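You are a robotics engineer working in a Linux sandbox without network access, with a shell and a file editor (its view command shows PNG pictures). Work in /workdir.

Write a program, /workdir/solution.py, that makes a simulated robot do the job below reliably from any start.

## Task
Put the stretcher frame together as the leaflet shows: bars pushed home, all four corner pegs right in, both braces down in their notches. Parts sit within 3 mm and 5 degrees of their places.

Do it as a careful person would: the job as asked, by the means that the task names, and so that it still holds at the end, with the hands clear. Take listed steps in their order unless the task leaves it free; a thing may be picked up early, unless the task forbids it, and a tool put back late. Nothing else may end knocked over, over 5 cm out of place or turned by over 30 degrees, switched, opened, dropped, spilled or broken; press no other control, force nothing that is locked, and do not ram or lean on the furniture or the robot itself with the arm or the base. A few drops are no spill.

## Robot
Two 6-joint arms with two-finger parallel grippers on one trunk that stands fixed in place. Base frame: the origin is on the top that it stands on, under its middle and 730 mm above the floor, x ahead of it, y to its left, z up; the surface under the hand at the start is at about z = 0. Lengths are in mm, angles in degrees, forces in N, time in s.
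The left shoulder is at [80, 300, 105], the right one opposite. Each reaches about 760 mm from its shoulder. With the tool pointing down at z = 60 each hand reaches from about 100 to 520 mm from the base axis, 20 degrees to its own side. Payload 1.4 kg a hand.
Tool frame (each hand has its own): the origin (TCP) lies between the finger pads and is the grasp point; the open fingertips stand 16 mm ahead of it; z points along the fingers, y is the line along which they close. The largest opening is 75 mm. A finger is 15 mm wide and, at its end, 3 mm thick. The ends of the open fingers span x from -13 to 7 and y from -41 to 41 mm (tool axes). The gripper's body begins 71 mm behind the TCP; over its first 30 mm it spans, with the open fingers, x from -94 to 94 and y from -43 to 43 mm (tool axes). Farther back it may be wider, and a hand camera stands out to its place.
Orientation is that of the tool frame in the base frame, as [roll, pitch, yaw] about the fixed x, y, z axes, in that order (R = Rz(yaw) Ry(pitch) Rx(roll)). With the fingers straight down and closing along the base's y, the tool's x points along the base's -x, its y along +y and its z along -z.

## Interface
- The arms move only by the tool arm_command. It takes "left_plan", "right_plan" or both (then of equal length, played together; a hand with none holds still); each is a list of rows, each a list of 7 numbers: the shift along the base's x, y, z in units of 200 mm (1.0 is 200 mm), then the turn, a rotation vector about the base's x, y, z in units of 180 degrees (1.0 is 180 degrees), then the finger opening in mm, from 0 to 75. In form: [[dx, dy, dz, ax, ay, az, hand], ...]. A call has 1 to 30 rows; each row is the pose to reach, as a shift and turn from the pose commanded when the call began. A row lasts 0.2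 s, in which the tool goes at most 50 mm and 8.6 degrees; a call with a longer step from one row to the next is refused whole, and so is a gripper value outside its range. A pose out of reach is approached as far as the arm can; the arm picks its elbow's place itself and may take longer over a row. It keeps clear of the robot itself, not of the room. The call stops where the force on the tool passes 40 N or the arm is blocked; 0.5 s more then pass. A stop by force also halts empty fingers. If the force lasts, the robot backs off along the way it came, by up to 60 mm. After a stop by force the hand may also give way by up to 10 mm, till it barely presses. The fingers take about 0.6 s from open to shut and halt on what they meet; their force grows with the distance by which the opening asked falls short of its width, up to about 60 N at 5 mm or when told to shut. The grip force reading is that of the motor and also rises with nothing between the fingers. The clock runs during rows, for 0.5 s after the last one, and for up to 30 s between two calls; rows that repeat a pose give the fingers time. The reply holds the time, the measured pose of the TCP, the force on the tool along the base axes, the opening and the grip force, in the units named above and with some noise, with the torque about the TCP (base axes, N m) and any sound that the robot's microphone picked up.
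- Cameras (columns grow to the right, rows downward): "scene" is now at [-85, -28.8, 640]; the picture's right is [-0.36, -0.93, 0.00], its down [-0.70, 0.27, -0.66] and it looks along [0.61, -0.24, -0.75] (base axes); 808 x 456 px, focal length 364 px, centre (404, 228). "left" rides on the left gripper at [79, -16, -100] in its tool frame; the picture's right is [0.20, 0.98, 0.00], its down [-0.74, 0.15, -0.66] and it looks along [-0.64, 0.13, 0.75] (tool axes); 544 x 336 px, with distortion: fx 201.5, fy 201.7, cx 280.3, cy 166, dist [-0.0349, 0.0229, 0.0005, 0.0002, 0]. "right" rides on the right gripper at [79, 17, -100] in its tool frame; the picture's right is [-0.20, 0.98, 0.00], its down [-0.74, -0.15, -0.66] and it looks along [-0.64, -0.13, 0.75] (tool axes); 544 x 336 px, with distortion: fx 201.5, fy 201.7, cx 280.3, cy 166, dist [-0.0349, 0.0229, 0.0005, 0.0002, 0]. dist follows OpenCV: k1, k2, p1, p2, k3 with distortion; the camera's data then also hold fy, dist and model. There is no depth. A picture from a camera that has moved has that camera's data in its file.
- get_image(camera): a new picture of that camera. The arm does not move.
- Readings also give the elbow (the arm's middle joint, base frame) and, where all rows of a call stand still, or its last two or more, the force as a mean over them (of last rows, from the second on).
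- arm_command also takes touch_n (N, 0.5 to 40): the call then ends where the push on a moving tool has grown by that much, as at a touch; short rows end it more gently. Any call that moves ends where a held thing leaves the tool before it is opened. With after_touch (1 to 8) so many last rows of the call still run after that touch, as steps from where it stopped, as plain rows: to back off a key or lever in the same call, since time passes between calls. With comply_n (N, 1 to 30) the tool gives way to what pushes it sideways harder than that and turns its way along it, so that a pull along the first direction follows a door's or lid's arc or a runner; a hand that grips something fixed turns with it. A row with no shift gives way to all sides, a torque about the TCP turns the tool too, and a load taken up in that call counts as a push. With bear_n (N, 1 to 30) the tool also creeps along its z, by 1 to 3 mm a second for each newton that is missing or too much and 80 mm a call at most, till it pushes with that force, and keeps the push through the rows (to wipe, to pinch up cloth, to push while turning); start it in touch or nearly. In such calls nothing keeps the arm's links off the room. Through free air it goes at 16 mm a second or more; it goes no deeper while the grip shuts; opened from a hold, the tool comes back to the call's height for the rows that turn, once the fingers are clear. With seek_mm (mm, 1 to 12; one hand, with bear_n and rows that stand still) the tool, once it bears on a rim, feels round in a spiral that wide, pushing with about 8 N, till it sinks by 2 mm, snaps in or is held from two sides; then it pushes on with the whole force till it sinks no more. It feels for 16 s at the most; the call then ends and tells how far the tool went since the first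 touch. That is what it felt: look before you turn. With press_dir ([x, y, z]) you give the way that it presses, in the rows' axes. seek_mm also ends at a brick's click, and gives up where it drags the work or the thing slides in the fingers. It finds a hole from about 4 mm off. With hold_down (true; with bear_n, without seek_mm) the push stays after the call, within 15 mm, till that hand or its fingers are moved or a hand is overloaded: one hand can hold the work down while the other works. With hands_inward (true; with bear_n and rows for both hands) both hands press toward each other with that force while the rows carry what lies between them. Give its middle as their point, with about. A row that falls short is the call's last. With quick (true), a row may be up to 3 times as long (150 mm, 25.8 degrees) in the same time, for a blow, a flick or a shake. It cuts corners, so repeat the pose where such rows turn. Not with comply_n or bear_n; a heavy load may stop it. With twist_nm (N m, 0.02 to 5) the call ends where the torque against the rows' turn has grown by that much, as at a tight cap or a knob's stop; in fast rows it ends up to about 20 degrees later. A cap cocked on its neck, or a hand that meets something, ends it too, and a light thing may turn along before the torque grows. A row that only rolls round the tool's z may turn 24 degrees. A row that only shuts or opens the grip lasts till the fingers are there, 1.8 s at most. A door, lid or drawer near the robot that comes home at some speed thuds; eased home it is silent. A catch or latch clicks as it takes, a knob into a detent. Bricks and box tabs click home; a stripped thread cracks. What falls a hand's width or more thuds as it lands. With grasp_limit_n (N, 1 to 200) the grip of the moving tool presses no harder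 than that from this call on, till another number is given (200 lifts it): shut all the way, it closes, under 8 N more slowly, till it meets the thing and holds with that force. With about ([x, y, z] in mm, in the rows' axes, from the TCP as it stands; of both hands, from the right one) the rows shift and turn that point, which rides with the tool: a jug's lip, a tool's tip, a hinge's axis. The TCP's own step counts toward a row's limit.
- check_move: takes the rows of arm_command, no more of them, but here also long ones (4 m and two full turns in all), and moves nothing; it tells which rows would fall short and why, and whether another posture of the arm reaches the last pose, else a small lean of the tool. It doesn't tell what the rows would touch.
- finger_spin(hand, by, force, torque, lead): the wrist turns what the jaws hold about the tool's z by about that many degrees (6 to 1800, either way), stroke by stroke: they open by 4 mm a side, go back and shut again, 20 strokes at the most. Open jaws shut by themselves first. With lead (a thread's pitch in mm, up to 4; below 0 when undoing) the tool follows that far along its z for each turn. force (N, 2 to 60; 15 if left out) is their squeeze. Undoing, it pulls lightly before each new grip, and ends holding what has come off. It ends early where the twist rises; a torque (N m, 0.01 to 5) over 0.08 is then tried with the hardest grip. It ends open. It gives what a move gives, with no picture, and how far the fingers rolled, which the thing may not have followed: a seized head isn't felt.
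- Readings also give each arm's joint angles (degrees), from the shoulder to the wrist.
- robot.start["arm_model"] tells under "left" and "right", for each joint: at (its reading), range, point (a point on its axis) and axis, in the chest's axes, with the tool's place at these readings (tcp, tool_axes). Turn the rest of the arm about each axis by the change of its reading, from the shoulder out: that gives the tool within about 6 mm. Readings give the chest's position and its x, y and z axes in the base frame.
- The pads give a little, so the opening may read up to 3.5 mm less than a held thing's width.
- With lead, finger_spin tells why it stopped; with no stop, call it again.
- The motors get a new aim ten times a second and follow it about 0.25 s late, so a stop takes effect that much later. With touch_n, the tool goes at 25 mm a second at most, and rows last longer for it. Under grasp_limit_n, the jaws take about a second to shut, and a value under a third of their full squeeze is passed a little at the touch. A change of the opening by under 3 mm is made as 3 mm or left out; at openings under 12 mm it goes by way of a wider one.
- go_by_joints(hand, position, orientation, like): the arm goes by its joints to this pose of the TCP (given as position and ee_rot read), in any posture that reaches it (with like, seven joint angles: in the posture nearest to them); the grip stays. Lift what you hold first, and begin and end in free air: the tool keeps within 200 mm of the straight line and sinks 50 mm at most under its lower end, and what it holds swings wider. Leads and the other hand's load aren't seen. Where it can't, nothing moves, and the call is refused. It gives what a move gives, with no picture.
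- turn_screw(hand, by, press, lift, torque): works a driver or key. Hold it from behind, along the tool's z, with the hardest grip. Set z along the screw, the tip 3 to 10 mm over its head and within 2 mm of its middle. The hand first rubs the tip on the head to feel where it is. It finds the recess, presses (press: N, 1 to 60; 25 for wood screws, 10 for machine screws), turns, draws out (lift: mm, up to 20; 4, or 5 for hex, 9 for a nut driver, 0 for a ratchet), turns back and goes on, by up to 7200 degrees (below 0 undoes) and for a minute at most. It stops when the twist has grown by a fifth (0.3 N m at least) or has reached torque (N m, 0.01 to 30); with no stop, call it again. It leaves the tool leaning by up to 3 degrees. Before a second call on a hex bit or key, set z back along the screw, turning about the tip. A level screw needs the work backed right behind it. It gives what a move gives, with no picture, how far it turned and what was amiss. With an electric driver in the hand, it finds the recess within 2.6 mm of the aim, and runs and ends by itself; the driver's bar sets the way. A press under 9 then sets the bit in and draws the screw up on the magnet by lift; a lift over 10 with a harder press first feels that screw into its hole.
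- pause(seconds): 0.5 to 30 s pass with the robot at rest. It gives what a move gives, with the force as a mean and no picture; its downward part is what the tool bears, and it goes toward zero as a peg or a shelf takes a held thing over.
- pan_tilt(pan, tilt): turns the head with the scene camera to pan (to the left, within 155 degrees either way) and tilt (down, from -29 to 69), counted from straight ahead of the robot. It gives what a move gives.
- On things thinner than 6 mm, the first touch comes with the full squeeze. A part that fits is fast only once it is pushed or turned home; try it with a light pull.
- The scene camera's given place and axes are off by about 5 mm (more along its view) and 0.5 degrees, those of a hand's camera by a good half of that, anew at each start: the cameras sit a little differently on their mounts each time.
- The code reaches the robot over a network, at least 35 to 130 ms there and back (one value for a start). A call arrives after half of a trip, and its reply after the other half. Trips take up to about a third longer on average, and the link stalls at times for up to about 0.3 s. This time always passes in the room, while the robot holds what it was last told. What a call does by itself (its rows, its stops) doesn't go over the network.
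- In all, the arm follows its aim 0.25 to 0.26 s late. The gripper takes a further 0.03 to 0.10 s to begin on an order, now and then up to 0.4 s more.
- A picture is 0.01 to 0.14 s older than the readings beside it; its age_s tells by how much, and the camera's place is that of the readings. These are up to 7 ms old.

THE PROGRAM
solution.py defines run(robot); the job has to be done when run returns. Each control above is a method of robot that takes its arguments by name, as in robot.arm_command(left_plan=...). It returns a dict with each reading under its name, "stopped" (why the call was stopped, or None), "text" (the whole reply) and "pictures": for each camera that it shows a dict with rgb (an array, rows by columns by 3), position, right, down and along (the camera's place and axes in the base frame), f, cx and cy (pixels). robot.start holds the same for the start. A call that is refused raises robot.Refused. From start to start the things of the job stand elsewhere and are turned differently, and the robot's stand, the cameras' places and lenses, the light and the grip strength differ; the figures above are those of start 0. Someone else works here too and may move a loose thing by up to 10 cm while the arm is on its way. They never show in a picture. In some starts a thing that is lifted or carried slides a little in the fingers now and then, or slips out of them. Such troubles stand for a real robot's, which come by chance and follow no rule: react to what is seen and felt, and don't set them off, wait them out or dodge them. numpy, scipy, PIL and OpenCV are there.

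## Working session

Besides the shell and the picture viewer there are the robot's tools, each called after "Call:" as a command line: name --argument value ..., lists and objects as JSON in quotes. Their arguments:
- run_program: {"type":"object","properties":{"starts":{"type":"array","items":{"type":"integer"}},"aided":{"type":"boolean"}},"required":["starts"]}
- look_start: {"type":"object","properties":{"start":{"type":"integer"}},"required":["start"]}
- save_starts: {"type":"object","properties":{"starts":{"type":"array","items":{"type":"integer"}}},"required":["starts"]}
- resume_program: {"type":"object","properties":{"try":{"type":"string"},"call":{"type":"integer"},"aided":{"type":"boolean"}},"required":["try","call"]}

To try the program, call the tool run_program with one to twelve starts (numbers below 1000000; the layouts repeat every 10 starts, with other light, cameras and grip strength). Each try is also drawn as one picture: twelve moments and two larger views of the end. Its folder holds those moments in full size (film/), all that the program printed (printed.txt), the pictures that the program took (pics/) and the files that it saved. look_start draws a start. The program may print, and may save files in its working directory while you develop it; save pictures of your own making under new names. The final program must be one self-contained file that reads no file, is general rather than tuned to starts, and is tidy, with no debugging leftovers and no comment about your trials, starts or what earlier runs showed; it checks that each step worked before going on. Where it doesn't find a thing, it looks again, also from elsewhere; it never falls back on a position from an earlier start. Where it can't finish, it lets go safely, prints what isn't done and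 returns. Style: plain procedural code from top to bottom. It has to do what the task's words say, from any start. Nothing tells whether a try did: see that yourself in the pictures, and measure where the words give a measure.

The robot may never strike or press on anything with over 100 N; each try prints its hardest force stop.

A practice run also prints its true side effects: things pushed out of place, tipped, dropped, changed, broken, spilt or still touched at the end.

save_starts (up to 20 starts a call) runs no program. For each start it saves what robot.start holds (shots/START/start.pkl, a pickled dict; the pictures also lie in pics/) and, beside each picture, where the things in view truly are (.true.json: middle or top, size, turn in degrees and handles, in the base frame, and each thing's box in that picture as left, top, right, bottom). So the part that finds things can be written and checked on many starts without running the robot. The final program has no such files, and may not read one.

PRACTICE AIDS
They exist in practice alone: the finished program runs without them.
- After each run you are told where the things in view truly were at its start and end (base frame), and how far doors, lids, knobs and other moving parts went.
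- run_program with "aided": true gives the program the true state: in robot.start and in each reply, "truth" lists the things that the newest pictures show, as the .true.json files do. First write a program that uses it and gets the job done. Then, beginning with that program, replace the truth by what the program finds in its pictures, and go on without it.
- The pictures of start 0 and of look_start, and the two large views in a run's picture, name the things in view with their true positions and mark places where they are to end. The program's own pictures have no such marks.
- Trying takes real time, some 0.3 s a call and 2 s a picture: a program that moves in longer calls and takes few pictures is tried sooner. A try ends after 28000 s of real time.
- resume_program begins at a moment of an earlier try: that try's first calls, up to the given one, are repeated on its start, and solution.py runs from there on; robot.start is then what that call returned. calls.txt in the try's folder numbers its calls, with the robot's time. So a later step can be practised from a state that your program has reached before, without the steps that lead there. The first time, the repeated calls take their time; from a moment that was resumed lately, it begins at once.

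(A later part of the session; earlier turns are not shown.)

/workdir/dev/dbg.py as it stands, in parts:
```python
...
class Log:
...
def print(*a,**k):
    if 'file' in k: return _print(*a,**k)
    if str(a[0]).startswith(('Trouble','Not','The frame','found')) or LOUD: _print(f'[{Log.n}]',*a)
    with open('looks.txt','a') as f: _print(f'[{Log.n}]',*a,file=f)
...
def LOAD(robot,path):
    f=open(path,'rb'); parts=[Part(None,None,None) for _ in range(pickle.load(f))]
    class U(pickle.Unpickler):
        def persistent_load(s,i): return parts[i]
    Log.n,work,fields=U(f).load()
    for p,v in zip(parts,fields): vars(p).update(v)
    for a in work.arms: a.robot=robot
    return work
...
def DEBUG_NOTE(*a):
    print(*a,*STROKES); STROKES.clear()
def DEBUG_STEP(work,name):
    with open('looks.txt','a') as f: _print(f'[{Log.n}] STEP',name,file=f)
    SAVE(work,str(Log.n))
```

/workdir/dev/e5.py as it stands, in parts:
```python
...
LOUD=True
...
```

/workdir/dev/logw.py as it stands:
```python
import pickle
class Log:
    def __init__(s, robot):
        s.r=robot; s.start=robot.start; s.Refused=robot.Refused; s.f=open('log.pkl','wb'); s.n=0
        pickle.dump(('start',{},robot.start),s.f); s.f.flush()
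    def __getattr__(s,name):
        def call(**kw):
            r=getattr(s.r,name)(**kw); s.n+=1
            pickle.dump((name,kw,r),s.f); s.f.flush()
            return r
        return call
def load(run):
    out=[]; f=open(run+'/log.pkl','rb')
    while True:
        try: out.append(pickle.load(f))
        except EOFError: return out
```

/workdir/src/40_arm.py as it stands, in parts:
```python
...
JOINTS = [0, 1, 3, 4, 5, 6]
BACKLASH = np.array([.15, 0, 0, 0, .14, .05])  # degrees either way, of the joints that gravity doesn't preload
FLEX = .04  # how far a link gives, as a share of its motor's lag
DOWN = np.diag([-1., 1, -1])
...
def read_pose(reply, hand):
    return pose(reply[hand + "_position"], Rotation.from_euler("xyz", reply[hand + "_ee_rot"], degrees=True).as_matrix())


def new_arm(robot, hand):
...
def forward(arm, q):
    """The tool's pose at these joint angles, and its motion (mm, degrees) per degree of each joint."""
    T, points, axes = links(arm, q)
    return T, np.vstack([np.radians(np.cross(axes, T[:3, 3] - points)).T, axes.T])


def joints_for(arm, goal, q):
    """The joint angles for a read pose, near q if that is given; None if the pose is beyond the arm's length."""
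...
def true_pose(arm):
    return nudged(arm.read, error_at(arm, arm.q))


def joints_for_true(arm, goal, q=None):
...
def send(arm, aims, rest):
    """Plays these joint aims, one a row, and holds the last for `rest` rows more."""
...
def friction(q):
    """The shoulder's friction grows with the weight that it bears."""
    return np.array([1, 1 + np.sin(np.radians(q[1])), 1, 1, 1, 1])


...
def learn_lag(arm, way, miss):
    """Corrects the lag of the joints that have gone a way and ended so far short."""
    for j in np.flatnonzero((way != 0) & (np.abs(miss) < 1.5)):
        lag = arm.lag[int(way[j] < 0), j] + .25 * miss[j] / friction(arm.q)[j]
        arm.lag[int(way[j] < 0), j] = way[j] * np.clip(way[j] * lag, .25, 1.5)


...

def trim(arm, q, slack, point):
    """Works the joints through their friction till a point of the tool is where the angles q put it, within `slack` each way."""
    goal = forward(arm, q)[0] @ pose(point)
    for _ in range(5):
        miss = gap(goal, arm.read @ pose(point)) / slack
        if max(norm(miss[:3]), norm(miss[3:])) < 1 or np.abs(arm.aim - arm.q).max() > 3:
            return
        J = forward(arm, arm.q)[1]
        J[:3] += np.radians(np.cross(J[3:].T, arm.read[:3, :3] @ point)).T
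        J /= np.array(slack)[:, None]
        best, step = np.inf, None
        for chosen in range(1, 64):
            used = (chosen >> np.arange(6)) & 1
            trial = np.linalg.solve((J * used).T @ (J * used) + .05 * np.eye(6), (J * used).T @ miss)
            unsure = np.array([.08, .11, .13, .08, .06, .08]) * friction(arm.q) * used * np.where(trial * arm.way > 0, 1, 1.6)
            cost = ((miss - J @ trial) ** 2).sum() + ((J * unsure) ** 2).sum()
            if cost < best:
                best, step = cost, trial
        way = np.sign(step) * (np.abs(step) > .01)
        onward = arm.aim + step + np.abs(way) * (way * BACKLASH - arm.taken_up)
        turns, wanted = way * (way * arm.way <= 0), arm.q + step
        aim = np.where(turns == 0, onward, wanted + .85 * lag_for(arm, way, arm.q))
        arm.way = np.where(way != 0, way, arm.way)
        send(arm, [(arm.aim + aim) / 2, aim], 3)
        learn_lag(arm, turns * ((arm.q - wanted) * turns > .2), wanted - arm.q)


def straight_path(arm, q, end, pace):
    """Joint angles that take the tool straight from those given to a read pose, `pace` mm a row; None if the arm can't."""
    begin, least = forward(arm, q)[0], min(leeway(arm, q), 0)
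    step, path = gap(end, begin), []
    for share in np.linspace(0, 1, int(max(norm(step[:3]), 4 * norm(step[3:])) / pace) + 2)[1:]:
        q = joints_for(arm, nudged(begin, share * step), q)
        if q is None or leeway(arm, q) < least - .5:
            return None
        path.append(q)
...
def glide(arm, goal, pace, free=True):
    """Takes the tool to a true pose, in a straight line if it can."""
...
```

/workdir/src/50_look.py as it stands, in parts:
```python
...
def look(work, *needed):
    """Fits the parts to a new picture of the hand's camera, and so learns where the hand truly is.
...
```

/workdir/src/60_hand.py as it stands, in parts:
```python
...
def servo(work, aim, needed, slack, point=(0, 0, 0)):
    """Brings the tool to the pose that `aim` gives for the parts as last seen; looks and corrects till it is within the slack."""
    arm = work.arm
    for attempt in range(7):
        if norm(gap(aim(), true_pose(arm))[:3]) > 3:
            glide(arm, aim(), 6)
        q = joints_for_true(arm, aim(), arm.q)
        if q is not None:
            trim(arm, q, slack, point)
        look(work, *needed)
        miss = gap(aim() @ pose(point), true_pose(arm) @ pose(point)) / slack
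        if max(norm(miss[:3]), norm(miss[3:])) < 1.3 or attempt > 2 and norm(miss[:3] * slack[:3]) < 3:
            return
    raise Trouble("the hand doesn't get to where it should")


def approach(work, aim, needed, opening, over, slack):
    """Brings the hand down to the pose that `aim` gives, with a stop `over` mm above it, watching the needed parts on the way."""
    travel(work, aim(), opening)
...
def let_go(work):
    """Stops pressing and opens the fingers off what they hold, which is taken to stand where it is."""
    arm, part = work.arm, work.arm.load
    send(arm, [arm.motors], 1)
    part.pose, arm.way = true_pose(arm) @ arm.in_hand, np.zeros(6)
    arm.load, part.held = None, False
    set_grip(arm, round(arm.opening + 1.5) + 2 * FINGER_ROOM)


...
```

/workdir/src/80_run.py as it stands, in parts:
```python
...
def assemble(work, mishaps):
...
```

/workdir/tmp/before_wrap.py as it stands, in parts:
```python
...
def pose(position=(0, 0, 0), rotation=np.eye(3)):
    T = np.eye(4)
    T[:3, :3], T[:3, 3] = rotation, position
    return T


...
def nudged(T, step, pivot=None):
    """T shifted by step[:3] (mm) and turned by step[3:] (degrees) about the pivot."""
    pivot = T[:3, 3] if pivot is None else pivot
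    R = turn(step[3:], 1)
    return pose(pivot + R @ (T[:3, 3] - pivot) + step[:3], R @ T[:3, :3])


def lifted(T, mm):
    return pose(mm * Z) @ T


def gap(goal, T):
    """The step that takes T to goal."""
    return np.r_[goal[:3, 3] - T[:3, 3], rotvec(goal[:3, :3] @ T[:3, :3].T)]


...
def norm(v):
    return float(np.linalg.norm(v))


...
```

View /workdir/tmp/m.png

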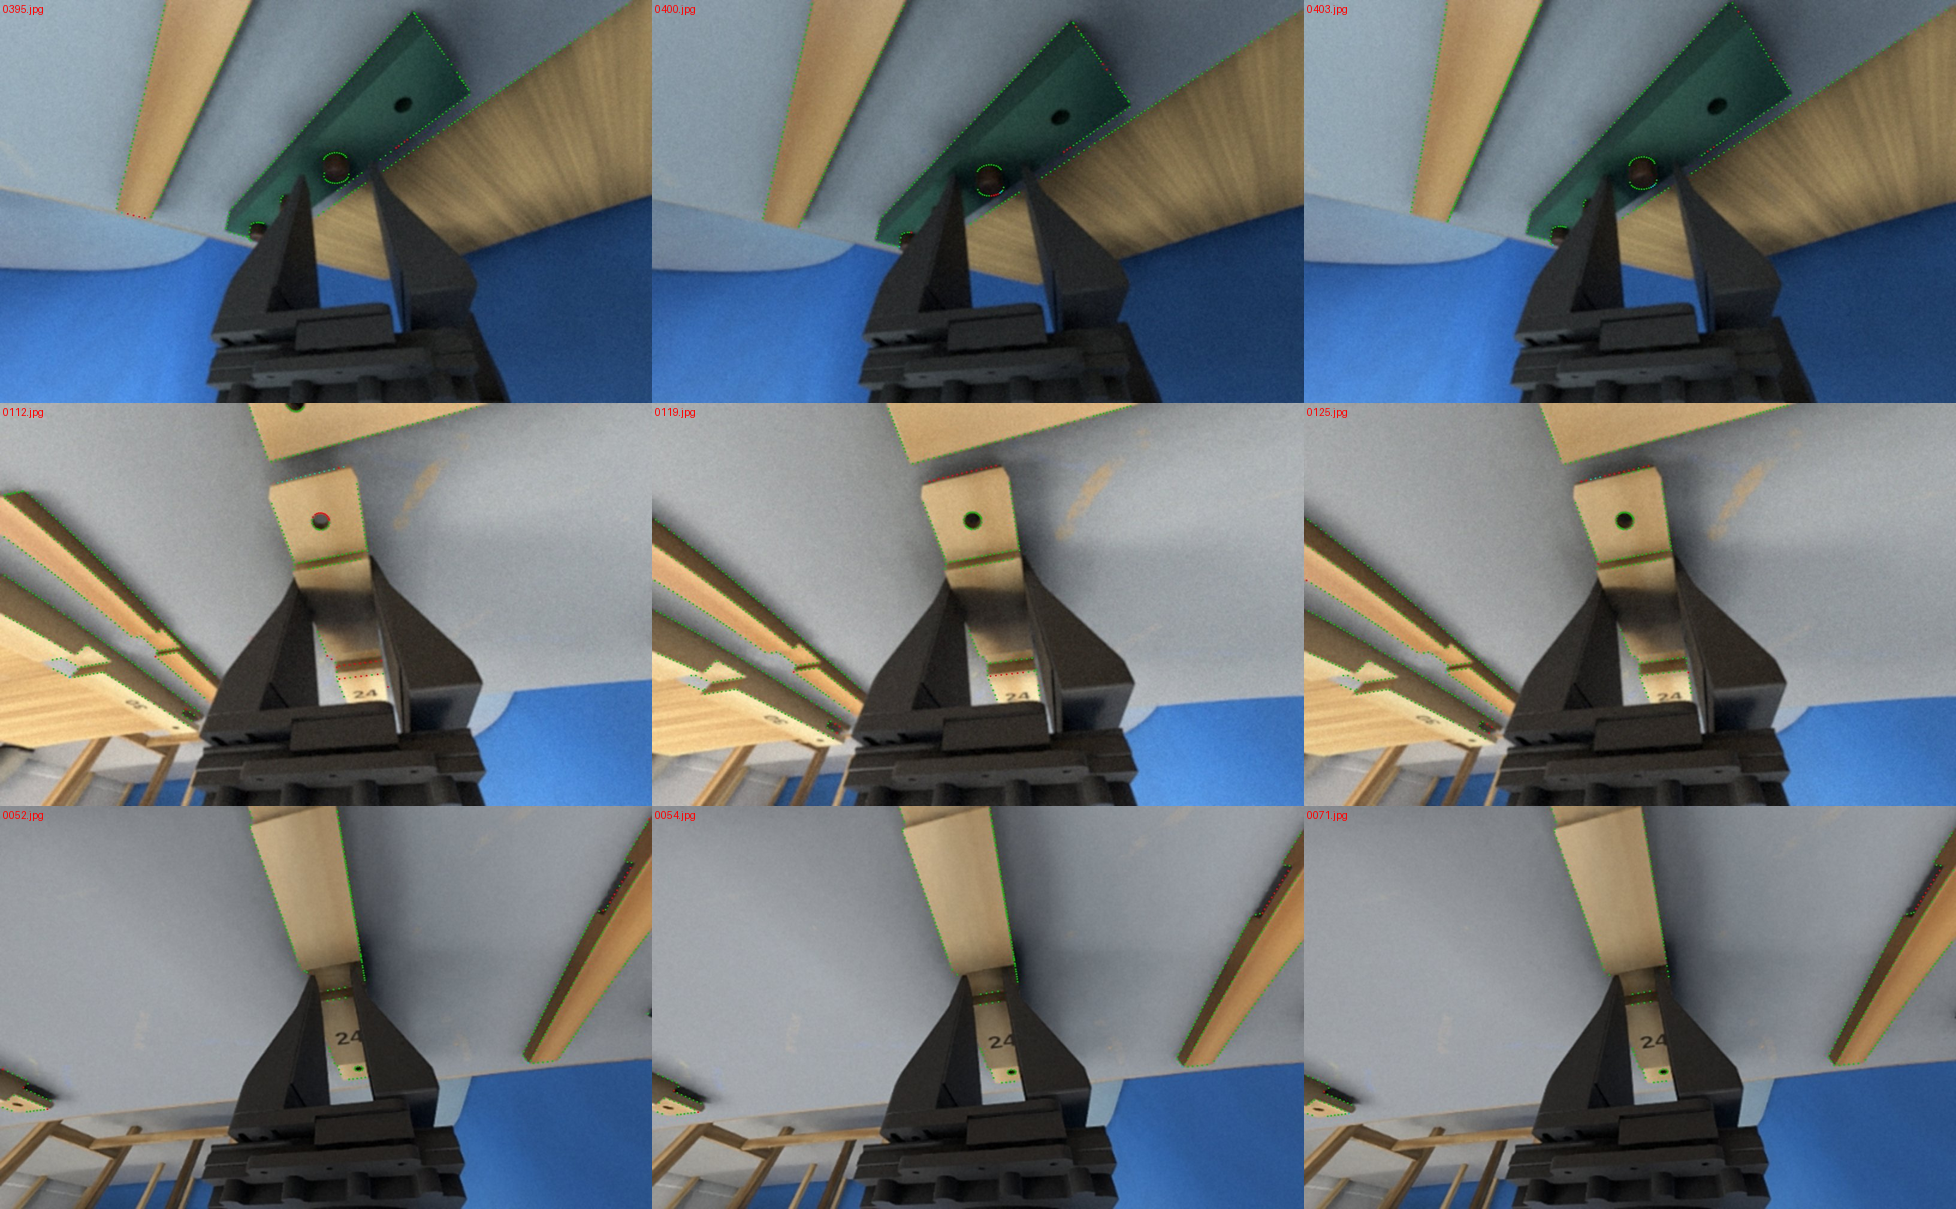

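```bash
cd /workdir; cat > dev/t52.py <<'EOF'
import sys,glob,re; sys.path.insert(0,'/workdir/dev')
from dv import *
out=[]
for run in sorted(glob.glob('runs/04[789]*')):
    L=load(run)
    class R: start=L[0][2]
    arm=new_arm(R,'right'); T=None; step=''
    steps={int(m[1]):m[2] for l in open(run+'/looks.txt') for m in [re.match(r'\[(\d+)\] STEP (.*)',l)] if m}
    for i,(n,kw,r) in enumerate(L):
        step=steps.get(i,step)
        if n=='go_by_joints':
            T=pose(kw['position'],Rotation.from_euler('xyz',kw['orientation'],degrees=True).as_matrix())
        elif n=='arm_command' and T is not None:
            T=nudged(T,np.array(kw['right_plan'][-1][:6])*(200,200,200,180,180,180))
            if i+1<len(L) and L[i+1][0]=='get_image' and L[i+1][1]['camera']=='right':
                m=joints_for(arm,read_pose(r,'right'),np.array(r['right_joint angles'])[JOINTS]); q=joints_for(arm,T,m)
                if q is None or m is None: continue
                out.append((run[5:],i,step,r['right_position'][2],r['right_opening'],(q-m)/friction(m),len(kw['right_plan'])))
import pickle; pickle.dump(out,open('tmp/lags.pkl','wb'))
lag=np.array([o[5] for o in out]); z=np.array([o[3] for o in out])
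np.set_printoptions(precision=2,suppress=True,linewidth=200)
for name,sel in (('high',z>75),('low',z<=75)):
    print(name,sel.sum()); print(np.percentile(np.abs(lag[sel]),[50,90,99,99.9,100],axis=0))
for o in out:
    if np.abs(o[5]).max()>2.0: print(o[0],o[1],o[2][:18],o[3],o[4],o[5],o[6])
EOF
python3 dev/t52.py | cut -c1-140 | head -150
```

```text
high 3074
[[0.26 0.92 0.98 0.7  0.57 0.68]
 [0.52 1.29 1.58 1.11 0.79 0.97]
 [0.78 1.57 2.34 1.59 1.01 1.22]
 [0.94 1.86 3.35 2.33 1.19 1.47]
 [1.09 2.12 4.37 2.49 1.31 1.61]]
low 3656
[[0.27 0.86 0.72 0.72 0.67 0.67]
 [0.44 1.2  1.27 1.16 0.89 0.9 ]
 [0.6  1.48 1.95 2.38 1.45 1.1 ]
 [0.73 2.48 2.73 3.29 2.51 1.34]
 [0.81 3.   3.16 4.59 2.96 1.6 ]]
047_start82 224 the second long ba 33.5 69.5 [-0.31 -1.62  2.27 -1.57 -0.61  0.99] 6
047_start83 13  130.4 75.1 [-0.04  1.15 -2.32  1.42 -0.62 -0.83] 10
047_start83 328 a corner peg isn't 79.7 36.2 [ 0.2   1.33 -3.36  2.43 -0.59 -0.71] 23
047_start83 344 a corner peg isn't 102.9 13.1 [ 0.13  1.22 -2.28  1.61 -0.6  -0.68] 16
047_start83 419 a corner peg isn't 103.2 13.3 [ 0.07  1.18 -2.28  1.66  0.67 -0.45] 16
047_start83 441 a corner peg isn't 84.8 36.4 [ 0.07  1.03 -2.05  1.49 -0.74 -0.84] 23
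047_start83 463 a corner peg isn't 107.0 13.3 [-0.28  1.15 -2.1   1.82 -0.82 -0.74] 15
047_start83 537 the long brace isn 75.5 45.5 [ 0.16  1.14 -2.57  1.9  -0.74  0.58] 19
047_start84 152 a short bar isn't  33.5 35.5 [-0.33  0.93  1.    1.86  2.51  0.83] 5
047_start84 219 the second long ba 79.4 35.8 [-0.23  1.08 -2.88  1.73 -0.72 -0.7 ] 16
047_start84 222 the second long ba 74.3 35.8 [ 0.03  0.83 -2.28  1.6   0.99  0.52] 22
047_start84 340 a corner peg isn't 98.2 13.1 [-0.33  1.06 -2.    1.64  0.62 -0.77] 16
047_start84 435 a corner peg isn't 54.3 36.8 [-0.39  0.87  0.37  2.21 -0.72  0.58] 5
047_start84 437 a corner peg isn't 54.0 13.3 [-0.28  0.85  0.39  2.12 -0.81  0.59] 5
047_start84 439 a corner peg isn't 98.0 13.3 [ 0.39  1.32 -2.84  2.   -0.56  0.51] 16
047_start84 465 the short brace is 76.9 46.3 [-0.1   1.16 -2.08  1.38  0.75 -0.58] 19
047_start84 518 the long brace isn 72.4 45.7 [ 0.15  1.06 -2.32  1.41  0.88  0.59] 19
047_start86 218 the second long ba 82.7 35.6 [-0.24  1.13 -2.46  1.45  0.37  0.41] 16
047_start86 256 the second long ba 77.7 69.6 [-0.    1.25 -2.25  1.27 -0.51 -0.73] 19
047_start87 368 a corner peg isn't 57.9 36.0 [-0.53 -1.61  2.   -1.37 -0.85 -0.67] 6
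047_start87 397 a corner peg isn't 92.8 13.3 [ 0.25  1.16 -2.19  1.31  0.67 -0.61] 16
047_start87 419 a corner peg isn't 64.0 36.0 [ 0.39 -1.65  2.14 -1.76 -0.55 -0.33] 6
047_start87 443 a corner peg isn't 49.1 36.0 [-0.28  0.71  1.1   2.06  1.05  0.77] 5
047_start87 449 a corner peg isn't 49.1 36.4 [-0.29  0.72  1.05  2.44  2.41  0.24] 5
047_start87 451 a corner peg isn't 49.3 13.3 [-0.33  0.72  1.15  2.25  2.14  0.13] 5
047_start89 168 the second long ba 52.8 57.7 [-0.25 -0.98  2.04 -1.31 -0.77  0.78] 7
047_start89 213 the second long ba 72.4 52.7 [ 0.13  0.85 -2.28  1.05  0.06 -0.03] 10
047_start89 250 the second long ba 82.6 69.7 [ 0.34  0.14  2.04 -0.57  0.82  0.65] 13
047_start89 325 a corner peg isn't 88.8 13.1 [ 0.16  0.78 -2.07  1.28  0.64  0.64] 16
047_start90 107 a short bar isn't  34.7 35.2 [ 0.1  -0.9   0.54 -2.28 -0.85 -0.58] 5
047_start90 146 the second long ba 83.8 35.8 [ 0.17  0.99 -2.23  1.16 -0.8   0.46] 17
047_start90 203 the second long ba 62.7 69.8 [ 0.48  1.19 -2.36 -0.   -0.63 -0.7 ] 19
047_start91 134 a short bar isn't  76.3 58.2 [-0.38  1.12 -2.11  1.03 -0.3  -0.87] 12
047_start91 281 the second long ba 83.8 57.5 [-0.26  1.14 -2.33  1.45 -0.9  -0.98] 22
047_start91 294 the second long ba 85.4 35.6 [ 0.3   0.86 -2.29  1.24 -0.61  0.53] 17
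047_start91 498 a corner peg isn't 81.8 36.9 [ 0.27  1.05 -2.    1.41 -0.51 -0.98] 19
047_start91 586 a corner peg isn't 73.3 36.1 [ 0.34 -1.19  2.   -1.68  0.37  0.83] 6
047_start92 104 a short bar isn't  133.0 12.5 [ 0.51  1.25 -2.29  1.45  0.71  0.71] 5
047_start92 110 a short bar isn't  131.8 12.5 [ 0.25  1.18 -2.28  1.36  0.55 -0.73] 10
047_start92 198 the second long ba 82.3 35.9 [ 0.11  1.07 -2.53  1.22 -0.62  0.8 ] 17
047_start92 250 the second long ba 49.5 69.8 [ 0.13 -0.66 -2.09  1.   -0.55 -0.78] 5
047_start92 271 the second long ba 56.5 69.8 [-0.19  0.83 -3.11  1.53 -0.65  0.66] 18
047_start92 453 a corner peg isn't 95.7 13.3 [-0.14  1.18 -2.45  1.26 -0.15 -0.31] 15
047_start93 444 a corner peg isn't 102.1 13.3 [-0.25  1.01 -2.    1.57  0.53 -0.5 ] 15
047_start93 488 a corner peg isn't 103.7 13.1 [-0.27  1.28 -2.77  1.98 -0.45 -0.8 ] 16
047_start93 508 a corner peg isn't 78.9 36.0 [ 0.35  0.95 -2.25  1.75 -0.52 -0.72] 19
047_start93 577 a corner peg isn't 107.2 13.3 [ 0.23  1.16 -2.21  1.49 -0.49 -0.72] 16
047_start93 656 the long brace isn 77.1 45.7 [ 0.05  1.06 -2.18  1.21 -0.57  0.41] 19
047_start95 204 the second long ba 78.3 57.9 [-0.17  1.15 -2.62  1.42 -1.05 -0.57] 22
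047_start95 219 the second long ba 74.6 35.6 [ 0.08  1.01 -2.53  1.27 -0.18  0.85] 22
047_start95 358 a corner peg isn't 81.7 37.2 [ 0.26  1.28 -2.69  1.89  0.58 -0.54] 22
047_start95 426 a corner peg isn't 105.1 13.2 [-0.22  1.27 -2.57  1.8  -0.61 -0.58] 15
047_start95 460 a corner peg isn't 81.7 36.3 [ 0.21  1.03 -2.18  1.57 -0.5  -0.88] 24
047_start95 486 a corner peg isn't 60.8 36.3 [-0.1  -0.37  0.32  3.19  0.79 -0.58] 5
047_start95 489 a corner peg isn't 60.4 13.0 [-0.08 -0.32  0.22  2.87  0.4  -0.34] 5
047_start95 491 a corner peg isn't 104.0 13.0 [-0.05  1.18 -2.32  1.62  0.42 -0.72] 16
047_start95 644 the long brace isn 78.3 45.5 [ 0.23  1.   -2.06  1.14  0.7   0.68] 19
047_start98 151 a short bar isn't  33.0 35.4 [-0.35  0.94  0.91  2.44  2.91  1.01] 5
047_start98 193 the second long ba 77.4 58.1 [-0.21  1.25 -2.76  1.63 -0.9  -0.64] 22
047_start98 380 a corner peg isn't 101.8 13.4 [-0.43  1.02 -2.12  1.34 -0.79  0.32] 16
047_start98 512 a corner peg isn't 59.3 36.3 [0.1  0.83 0.21 2.46 0.82 0.59] 5
047_start98 516 a corner peg isn't 59.3 36.3 [ 0.1   0.81  0.43  3.11 -0.72  0.35] 5
047_start98 518 a corner peg isn't 59.3 13.2 [ 0.1   0.85  0.49  2.59 -0.62  0.35] 5
047_start98 551 the short brace is 75.5 46.2 [-0.28  1.19 -2.75  1.49  0.81 -0.67] 19
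047_start98 572 the short brace is 77.7 23.1 [-0.22  1.05 -2.3   1.23 -0.42  0.52] 16
048_start100 315 a corner peg isn't 75.2 37.0 [ 0.02  1.07 -2.38  1.57  0.92 -0.83] 22
048_start100 319 a corner peg isn't 70.5 37.0 [-0.57 -0.88 -2.13  1.18 -0.83 -0.63] 5
048_start100 358 a corner peg isn't 75.2 69.9 [ 0.42  1.24 -2.33  1.08 -0.85  0.89] 13
048_start100 426 a corner peg isn't 97.3 13.2 [-0.24  1.4  -3.29  2.05  0.68 -0.72] 16
048_start100 467 a corner peg isn't 78.8 36.3 [ 0.03  1.09 -2.02  1.1   0.62 -1.1 ] 23
048_start100 486 a corner peg isn't 98.5 13.2 [ 0.23  1.27 -2.47  1.54  0.77  0.51] 16
048_start100 529 a corner peg isn't 75.1 70.3 [ 0.36  1.83 -4.37  2.46 -0.91  0.66] 12
048_start100 564 a corner peg isn't 76.4 36.3 [-0.21  1.09 -2.08  1.18  0.53 -0.94] 23
048_start100 643 the short brace is 79.6 23.1 [ 0.13 -0.78 -2.22  1.17  0.66  0.56] 17
048_start100 698 the long brace isn 115.3 12.6 [-0.38  1.65 -2.14 -0.35  0.25 -0.9 ] 8
048_start100 744 the long brace isn 71.6 8.4 [ 0.13  1.16 -2.2   0.09 -0.69 -0.78] 19
048_start101 382 a corner peg isn't 78.9 37.0 [ 0.34  1.01 -2.45  1.81 -0.58 -0.89] 19
048_start101 406 a corner peg isn't 100.1 13.2 [-0.24  1.24 -2.35  1.54 -0.37 -0.7 ] 15
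048_start102 352 a corner peg isn't 54.8 37.0 [-0.04  0.82  0.54 -0.49 -2.33  0.92] 5
048_start102 451 a corner peg isn't 54.8 37.0 [-0.39  0.71  1.54 -1.57  2.11 -0.74] 5
048_start102 454 a corner peg isn't 54.7 37.1 [-0.39  0.7   1.54 -1.71  2.44  0.38] 5
048_start103 345 a corner peg isn't 85.3 37.0 [ 0.16  1.11 -2.06  1.41 -0.69 -0.63] 23
048_start103 491 a corner peg isn't 108.4 13.2 [-0.14  1.28 -2.68  2.21  0.54  0.55] 15
048_start105 429 a corner peg isn't 102.5 13.3 [-0.22  1.06 -2.    1.5  -0.55 -0.51] 15
048_start105 507 a corner peg isn't 59.2 36.2 [ 0.21  0.83  0.44  2.6   0.85 -0.59] 5
048_start105 509 a corner peg isn't 59.2 36.2 [ 0.19  0.84  0.4   2.9   0.73 -0.8 ] 5
048_start105 512 a corner peg isn't 59.1 12.9 [ 0.17  0.89  0.22  2.99  0.69 -0.74] 5
048_start105 514 a corner peg isn't 104.7 12.9 [ 0.18  1.17 -2.22  1.72  0.43 -0.64] 16
048_start108 267 the second long ba 77.1 70.3 [ 0.22  1.14 -2.11  1.22  0.57  0.45] 14
048_start108 417 a corner peg isn't 102.5 13.2 [ 0.3   1.18 -2.17  1.54 -0.85  0.3 ] 15
048_start108 439 a corner peg isn't 73.3 70.1 [-0.6   1.43 -3.16  1.65 -0.93 -0.92] 12
048_start108 494 a corner peg isn't 58.6 36.1 [ 0.29  0.8   0.71  2.88 -1.8   0.54] 5
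048_start108 496 a corner peg isn't 58.6 13.4 [ 0.32  0.73  1.    2.51 -1.54  0.48] 5
048_start112 183 the second long ba 82.4 35.6 [ 0.23  0.95 -2.02  0.87 -0.62  0.45] 17
048_start112 186 the second long ba 77.8 35.6 [ 0.17  0.92 -2.02  1.08  1.07  0.94] 22
048_start112 465 a corner peg isn't 100.1 13.2 [-0.18  1.57 -3.64  2.49 -0.53  0.59] 15
048_start112 553 the short brace is 77.0 23.1 [ 0.29  0.93 -2.21  1.59  0.64  0.48] 17
048_start112 645 the long brace isn 56.2 22.8 [-0.13  3.    1.13 -2.57 -0.46  0.91] 5
048_start112 650 the long brace isn 56.2 22.8 [-0.09  2.19  0.01 -3.25  1.56 -0.78] 5
048_start112 655 the long brace isn 56.1 22.8 [ 0.24  2.7   1.32 -1.86  1.9  -0.65] 5
048_start112 660 the long brace isn 55.6 22.8 [ 0.28  2.83  1.58 -2.18  2.03  0.97] 5
048_start115 179 the second long ba 74.8 35.7 [ 0.08  0.88 -2.28  1.62 -0.31  0.8 ] 22
048_start115 287 a corner peg isn't 104.0 12.9 [-0.29  1.19 -2.23  1.64  0.61 -0.54] 15
048_start115 312 a corner peg isn't 68.8 37.1 [ 0.22 -1.43  2.   -1.77 -0.64  0.78] 6
048_start115 493 the long brace isn 72.7 23.1 [-0.27  0.39 -0.09  2.49  0.41 -0.5 ] 15
048_start94 64 a short bar isn't  74.4 20.3 [-0.33  1.1  -2.21  1.36  0.59 -0.57] 7
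048_start94 239 a corner peg isn't 76.1 37.0 [ 0.17  1.03 -2.09  1.47  0.45 -0.58] 18
048_start94 250 a corner peg isn't 53.5 37.0 [ 0.4   0.86  0.28 -3.   -1.34 -0.18] 5
048_start94 257 a corner peg isn't 95.8 13.1 [ 0.41  0.94 -2.21  1.47 -0.53 -0.54] 15
048_start94 366 a corner peg isn't 74.8 36.2 [ 0.22  1.02 -2.59  1.93  0.59 -0.87] 23
048_start94 439 the long brace isn 71.1 46.1 [ 0.34  0.97 -2.18  1.36  0.68  0.71] 19
048_start96 218 a corner peg isn't 56.8 36.7 [ 0.    0.65  1.   -2.78 -1.79  1.06] 5
048_start96 220 a corner peg isn't 57.0 36.7 [-0.03  0.72  0.85 -3.01 -2.17  1.  ] 5
048_start96 284 a corner peg isn't 56.9 36.7 [ 0.14  0.66  1.54 -2.33  0.46 -1.21] 5
048_start96 315 a corner peg isn't 75.5 36.1 [ 0.26 -1.61  2.12 -1.61  0.52 -0.77] 6
048_start96 364 a corner peg isn't 61.0 36.1 [ 0.35  0.62  1.28  2.77 -1.35  0.95] 5
048_start96 366 a corner peg isn't 61.1 36.1 [ 0.32  0.65  1.21  3.17 -1.48  1.17] 5
048_start96 370 a corner peg isn't 61.4 13.3 [ 0.35  0.61  1.48  2.79 -1.28  1.02] 5
048_start97 129 the second long ba 71.4 57.4 [-0.12  1.02 -2.28  1.59 -0.71 -0.74] 22
048_start97 220 a corner peg isn't 72.1 69.7 [-0.17  1.17 -2.98  1.76  0.47 -0.64] 13
048_start97 312 a corner peg isn't 99.0 13.2 [ 0.19  1.34 -2.72  1.73  0.8   0.54] 16
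048_start97 329 a corner peg isn't 114.1 12.2 [-0.04  0.99 -2.1   1.31 -0.77 -1.25] 11
048_start97 333 a corner peg isn't 68.9 69.8 [-0.6   1.32 -2.89  1.36  0.6  -1.1 ] 13
048_start97 403 a corner peg isn't 64.0 36.3 [ 0.19 -1.2   2.   -1.57 -0.64  0.33] 6
048_start97 432 a corner peg isn't 96.0 13.3 [ 0.07  1.25 -2.42  1.5   0.53 -0.45] 16
048_start97 496 the short brace is 115.6 12.1 [-0.05  1.3  -2.02 -0.14 -0.46  0.57] 8
049_start104 338 a corner peg isn't 77.3 37.1 [ 0.4   1.07 -2.09  1.31 -0.53 -0.49] 19
049_start104 350 a corner peg isn't 99.4 13.3 [ 0.33  1.19 -2.25  1.62  0.71  0.7 ] 15
049_start106 184 the second long ba 50.4 69.7 [-0.28 -1.28  2.01 -1.94 -0.53 -0.73] 6
049_start106 274 a corner peg isn't 56.8 36.3 [-0.23  0.68  0.78 -3.38  0.98 -0.69] 5
049_start106 283 a corner peg isn't 99.2 13.1 [-0.42 -2.12  0.81  1.13 -0.61 -0.65] 15
049_start106 309 a corner peg isn't 75.6 37.1 [-0.05 -1.76  2.69 -2.33  0.62 -0.62] 6
049_start106 359 a corner peg isn't 58.8 36.1 [-0.2   0.66  1.14 -3.42  0.69 -0.58] 5
049_start106 364 a corner peg isn't 59.0 13.3 [-0.18  0.64  0.98 -2.23  0.74 -0.54] 5
049_start106 368 a corner peg isn't 105.5 13.3 [-0.23 -1.85  2.06 -1.59 -0.64 -0.71] 15
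049_start106 402 a corner peg isn't 80.1 36.3 [ 0.23 -1.86  3.11 -2.3  -0.65 -0.69] 6
049_start107 158 a short bar isn't  121.9 11.6 [ 0.66 -1.37  2.06 -0.06  0.67  1.12] 9
049_start107 192 the second long ba 46.4 58.1 [-0.45 -1.67  2.32 -1.71 -0.7  -0.68] 7
```

```bash
cd /workdir; python3 - <<'EOF'
def sub(f,a,b):
    s=open(f).read(); assert s.count(a)==1,(f,a); open(f,'w').write(s.replace(a,b))
a,h='src/40_arm.py','src/60_hand.py'
sub(a,'''FLEX = .04''','''MOST_LAG = np.array([2, 2.4, 2.8, 2, 2, 2])  # degrees by which friction alone may hold each joint back
FLEX = .04''')
sub(a,'''def trim(arm, q, slack, point):
    """Works the joints through their friction till a point of the tool is where the angles q put it, within `slack` each way."""
    goal = forward(arm, q)[0] @ pose(point)
    for _ in range(5):
        miss = gap(goal, arm.read @ pose(point)) / slack
        if max(norm(miss[:3]), norm(miss[3:])) < 1 or np.abs(arm.aim - arm.q).max() > 3:
            return
''','''def trim(arm, goal, slack, point):
    """Works the joints through their friction till a point of the tool is where a true pose puts it, within `slack` each way.

    Tells whether they went freely."""
    q = joints_for_true(arm, goal, arm.q)
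    if q is None:
        return True
    for _ in range(5):
        miss = gap(forward(arm, q)[0] @ pose(point), arm.read @ pose(point)) / slack
        if max(norm(miss[:3]), norm(miss[3:])) < 1:
            break
''')
sub(a,'''        learn_lag(arm, turns * ((arm.q - wanted) * turns > .2), wanted - arm.q)
''','''        learn_lag(arm, turns * ((arm.q - wanted) * turns > .2), wanted - arm.q)
        if (np.abs(arm.aim - arm.q) > MOST_LAG * friction(arm.q)).any():
            return False
    return True


def relax(arm):
    """Stops pressing."""
    send(arm, [arm.motors], 1)
    arm.way = np.zeros(6)
''')
sub(h,'''looks and corrects till it is within the slack."""
    arm = work.arm
    for attempt in range(7):
        if norm(gap(aim(), true_pose(arm))[:3]) > 3:
            glide(arm, aim(), 6)
        q = joints_for_true(arm, aim(), arm.q)
        if q is not None:
            trim(arm, q, slack, point)
        look(work, *needed)
        miss = gap(aim() @ pose(point), true_pose(arm) @ pose(point)) / slack
''','''looks and corrects till it is within the slack.

    A hand that catches on something is lifted off it, lined up there, and then kept a little higher."""
    arm, higher = work.arm, 0
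    goal = lambda: lifted(aim(), higher)
    for attempt in range(7):
        if norm(gap(goal(), true_pose(arm))[:3]) > 3:
            glide(arm, goal(), 6)
        if not trim(arm, goal(), slack, point):
            DEBUG_NOTE("caught", gap(goal(), true_pose(arm)), arm.aim - arm.q)
            relax(arm)
            glide(arm, lifted(true_pose(arm), 3), 3, False)
            trim(arm, lifted(aim(), gap(true_pose(arm), aim())[2]), slack, point)
            higher = min(higher + 1.2, 2.4)
        look(work, *needed)
        miss = gap(goal() @ pose(point), true_pose(arm) @ pose(point)) / slack
''')
sub(h,'''    send(arm, [arm.motors], 1)
    part.pose, arm.way = true_pose(arm) @ arm.in_hand, np.zeros(6)
''','''    relax(arm)
    part.pose = true_pose(arm) @ arm.in_hand
''')
EOF
cat dev/e5.py; ls runs/049_start109 runs/049_start111 runs/049_start116 | grep ck_ | tr '\n' ' '; cat > dev/e16.py <<'EOF'

class Done(BaseException): pass
def run(robot):
    global LOUD
    robot=Log(robot); work=LOAD(robot,'__CK__'); n=[0]
    step=DEBUG_STEP
    def count(work,name):
        n[0]+=1
        if n[0]>1: raise Done
        step(work,name)
    globals()['DEBUG_STEP']=count
    try: assemble(work,3)
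    except Done: pass
EOF
./mkr e16 049_start109 14
```

```text
CK='__CK__'
LOUD=True
def run(robot):
    robot=Log(robot); work=LOAD(robot,CK)
    assemble(work, mishaps=1)
    print('left',[s[0] for s in steps_left(work)]); robot.get_image(camera='scene')
ck_14.pkl ck_170.pkl ck_258.pkl ck_330.pkl ck_368.pkl ck_421.pkl ck_485.pkl ck_526.pkl ck_81.pkl ck_97.pkl ck_127.pkl ck_14.pkl ck_182.pkl ck_222.pkl ck_326.pkl ck_442.pkl ck_487.pkl ck_556.pkl ck_63.pkl ck_639.pkl ck_680.pkl ck_96.pkl ck_14.pkl ck_140.pkl ck_247.pkl ck_316.pkl ck_384.pkl ck_415.pkl ck_453.pkl ck_48.pkl ck_496.pkl ck_563.pkl ck_617.pkl ck_79.pkl 
```

Call:
resume_program --try "049_start109" --call 14

```text
start 109: the program ran to its end; ended at 107 s after 57 calls; force stops 0; side effects: none; picture: runs/050_start109/film.png
truly, at the start (base frame, mm): long stretcher bar middle [250.0, -305.0, 23.0], turned 90.0 degrees; long stretcher bar middle [375.0, -680.0, 23.0], turned -179.0 degrees; short stretcher bar middle [385.0, -530.0, 23.0], turned 88.0 degrees; short stretcher bar middle [365.0, -80.0, 23.0], turned 92.0 degrees; short cross brace middle [375.0, -605.0, 18.0], turned 180.0 degrees; long cross brace middle [375.0, -5.0, 18.0], turned 180.0 degrees; corner peg middle [460.0, 80.0, 32.0], turned 90.0 degrees; corner peg middle [410.0, 80.0, 32.0], turned 90.0 degrees; corner peg middle [360.0, 80.0, 32.0], turned 90.0 degrees; corner peg middle [310.0, 80.0, 32.0], turned 90.0 degrees; leaflet middle [45.0, -662.0, 133.0], turned 88.0 degrees; peg holder middle [385.0, 80.0, 24.0], turned 90.0 degrees; work board middle [375.0, -305.0, 6.0], turned 90.0 degrees
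truly, at the end (base frame, mm): long stretcher bar middle [250.0, -305.0, 23.0], turned 90.0 degrees; long stretcher bar middle [375.0, -680.0, 23.0], turned -179.0 degrees; short stretcher bar middle [385.0, -530.0, 23.0], turned 88.0 degrees; short stretcher bar middle [353.0, -172.0, 23.0], turned 90.0 degrees; short cross brace middle [375.0, -605.0, 18.0], turned -180.0 degrees; long cross brace middle [375.0, -5.0, 18.0], turned -180.0 degrees; corner peg middle [460.0, 80.0, 32.0], turned 90.0 degrees; corner peg middle [410.0, 80.0, 32.0], turned 90.0 degrees; corner peg middle [360.0, 80.0, 32.0], turned 90.0 degrees; corner peg middle [310.0, 80.0, 32.0], turned 90.0 degrees; work board middle [375.0, -305.0, 6.0], turned 90.0 degrees; peg holder middle [385.0, 80.0, 24.0], turned 90.0 degrees; leaflet middle [45.0, -662.0, 133.0], turned 88.0 degrees
```

```bash
cd /workdir && ls && ls runs | tail -20 && cat mk mkr mkfinal && wc -l src/*.py
```

```text
bak
dev
mk
mkfinal
mkr
pics
runs
shots
solution.py
src
start0
tmp
048_start108
048_start112
048_start115
048_start94
048_start96
048_start97
048_start99
049_start104
049_start106
049_start107
049_start109
049_start110
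049_start111
049_start113
049_start114
049_start116
049_start117
049_start118
049_start125
050_start109
#!/bin/bash
cd /workdir; cat src/[0-9]*.py dev/dbg.py dev/$1.py > solution.py; python3 -m py_compile solution.py; rm -rf __pycache__
#!/bin/bash
# mkr driver run call
cd /workdir; cat src/[0-9]*.py dev/dbg.py dev/$1.py | sed "s#__CK__#/workdir/runs/$2/ck_$3.pkl#" > solution.py; python3 -m py_compile solution.py; rm -rf __pycache__
#!/bin/bash
cd /workdir; cat src/[0-9]*.py | grep -v -E '^\s*(DEBUG|view\.debug)' > solution.py; python3 -m py_compile solution.py; rm -rf __pycache__; grep -n -i debug solution.py; wc -l solution.py
   72 src/10_geom.py
   87 src/20_models.py
  244 src/30_vision.py
   53 src/35_fingers.py
  280 src/40_arm.py
  150 src/45_search.py
  175 src/50_look.py
  293 src/60_hand.py
  528 src/70_job.py
  143 src/80_run.py
 2025 total
```

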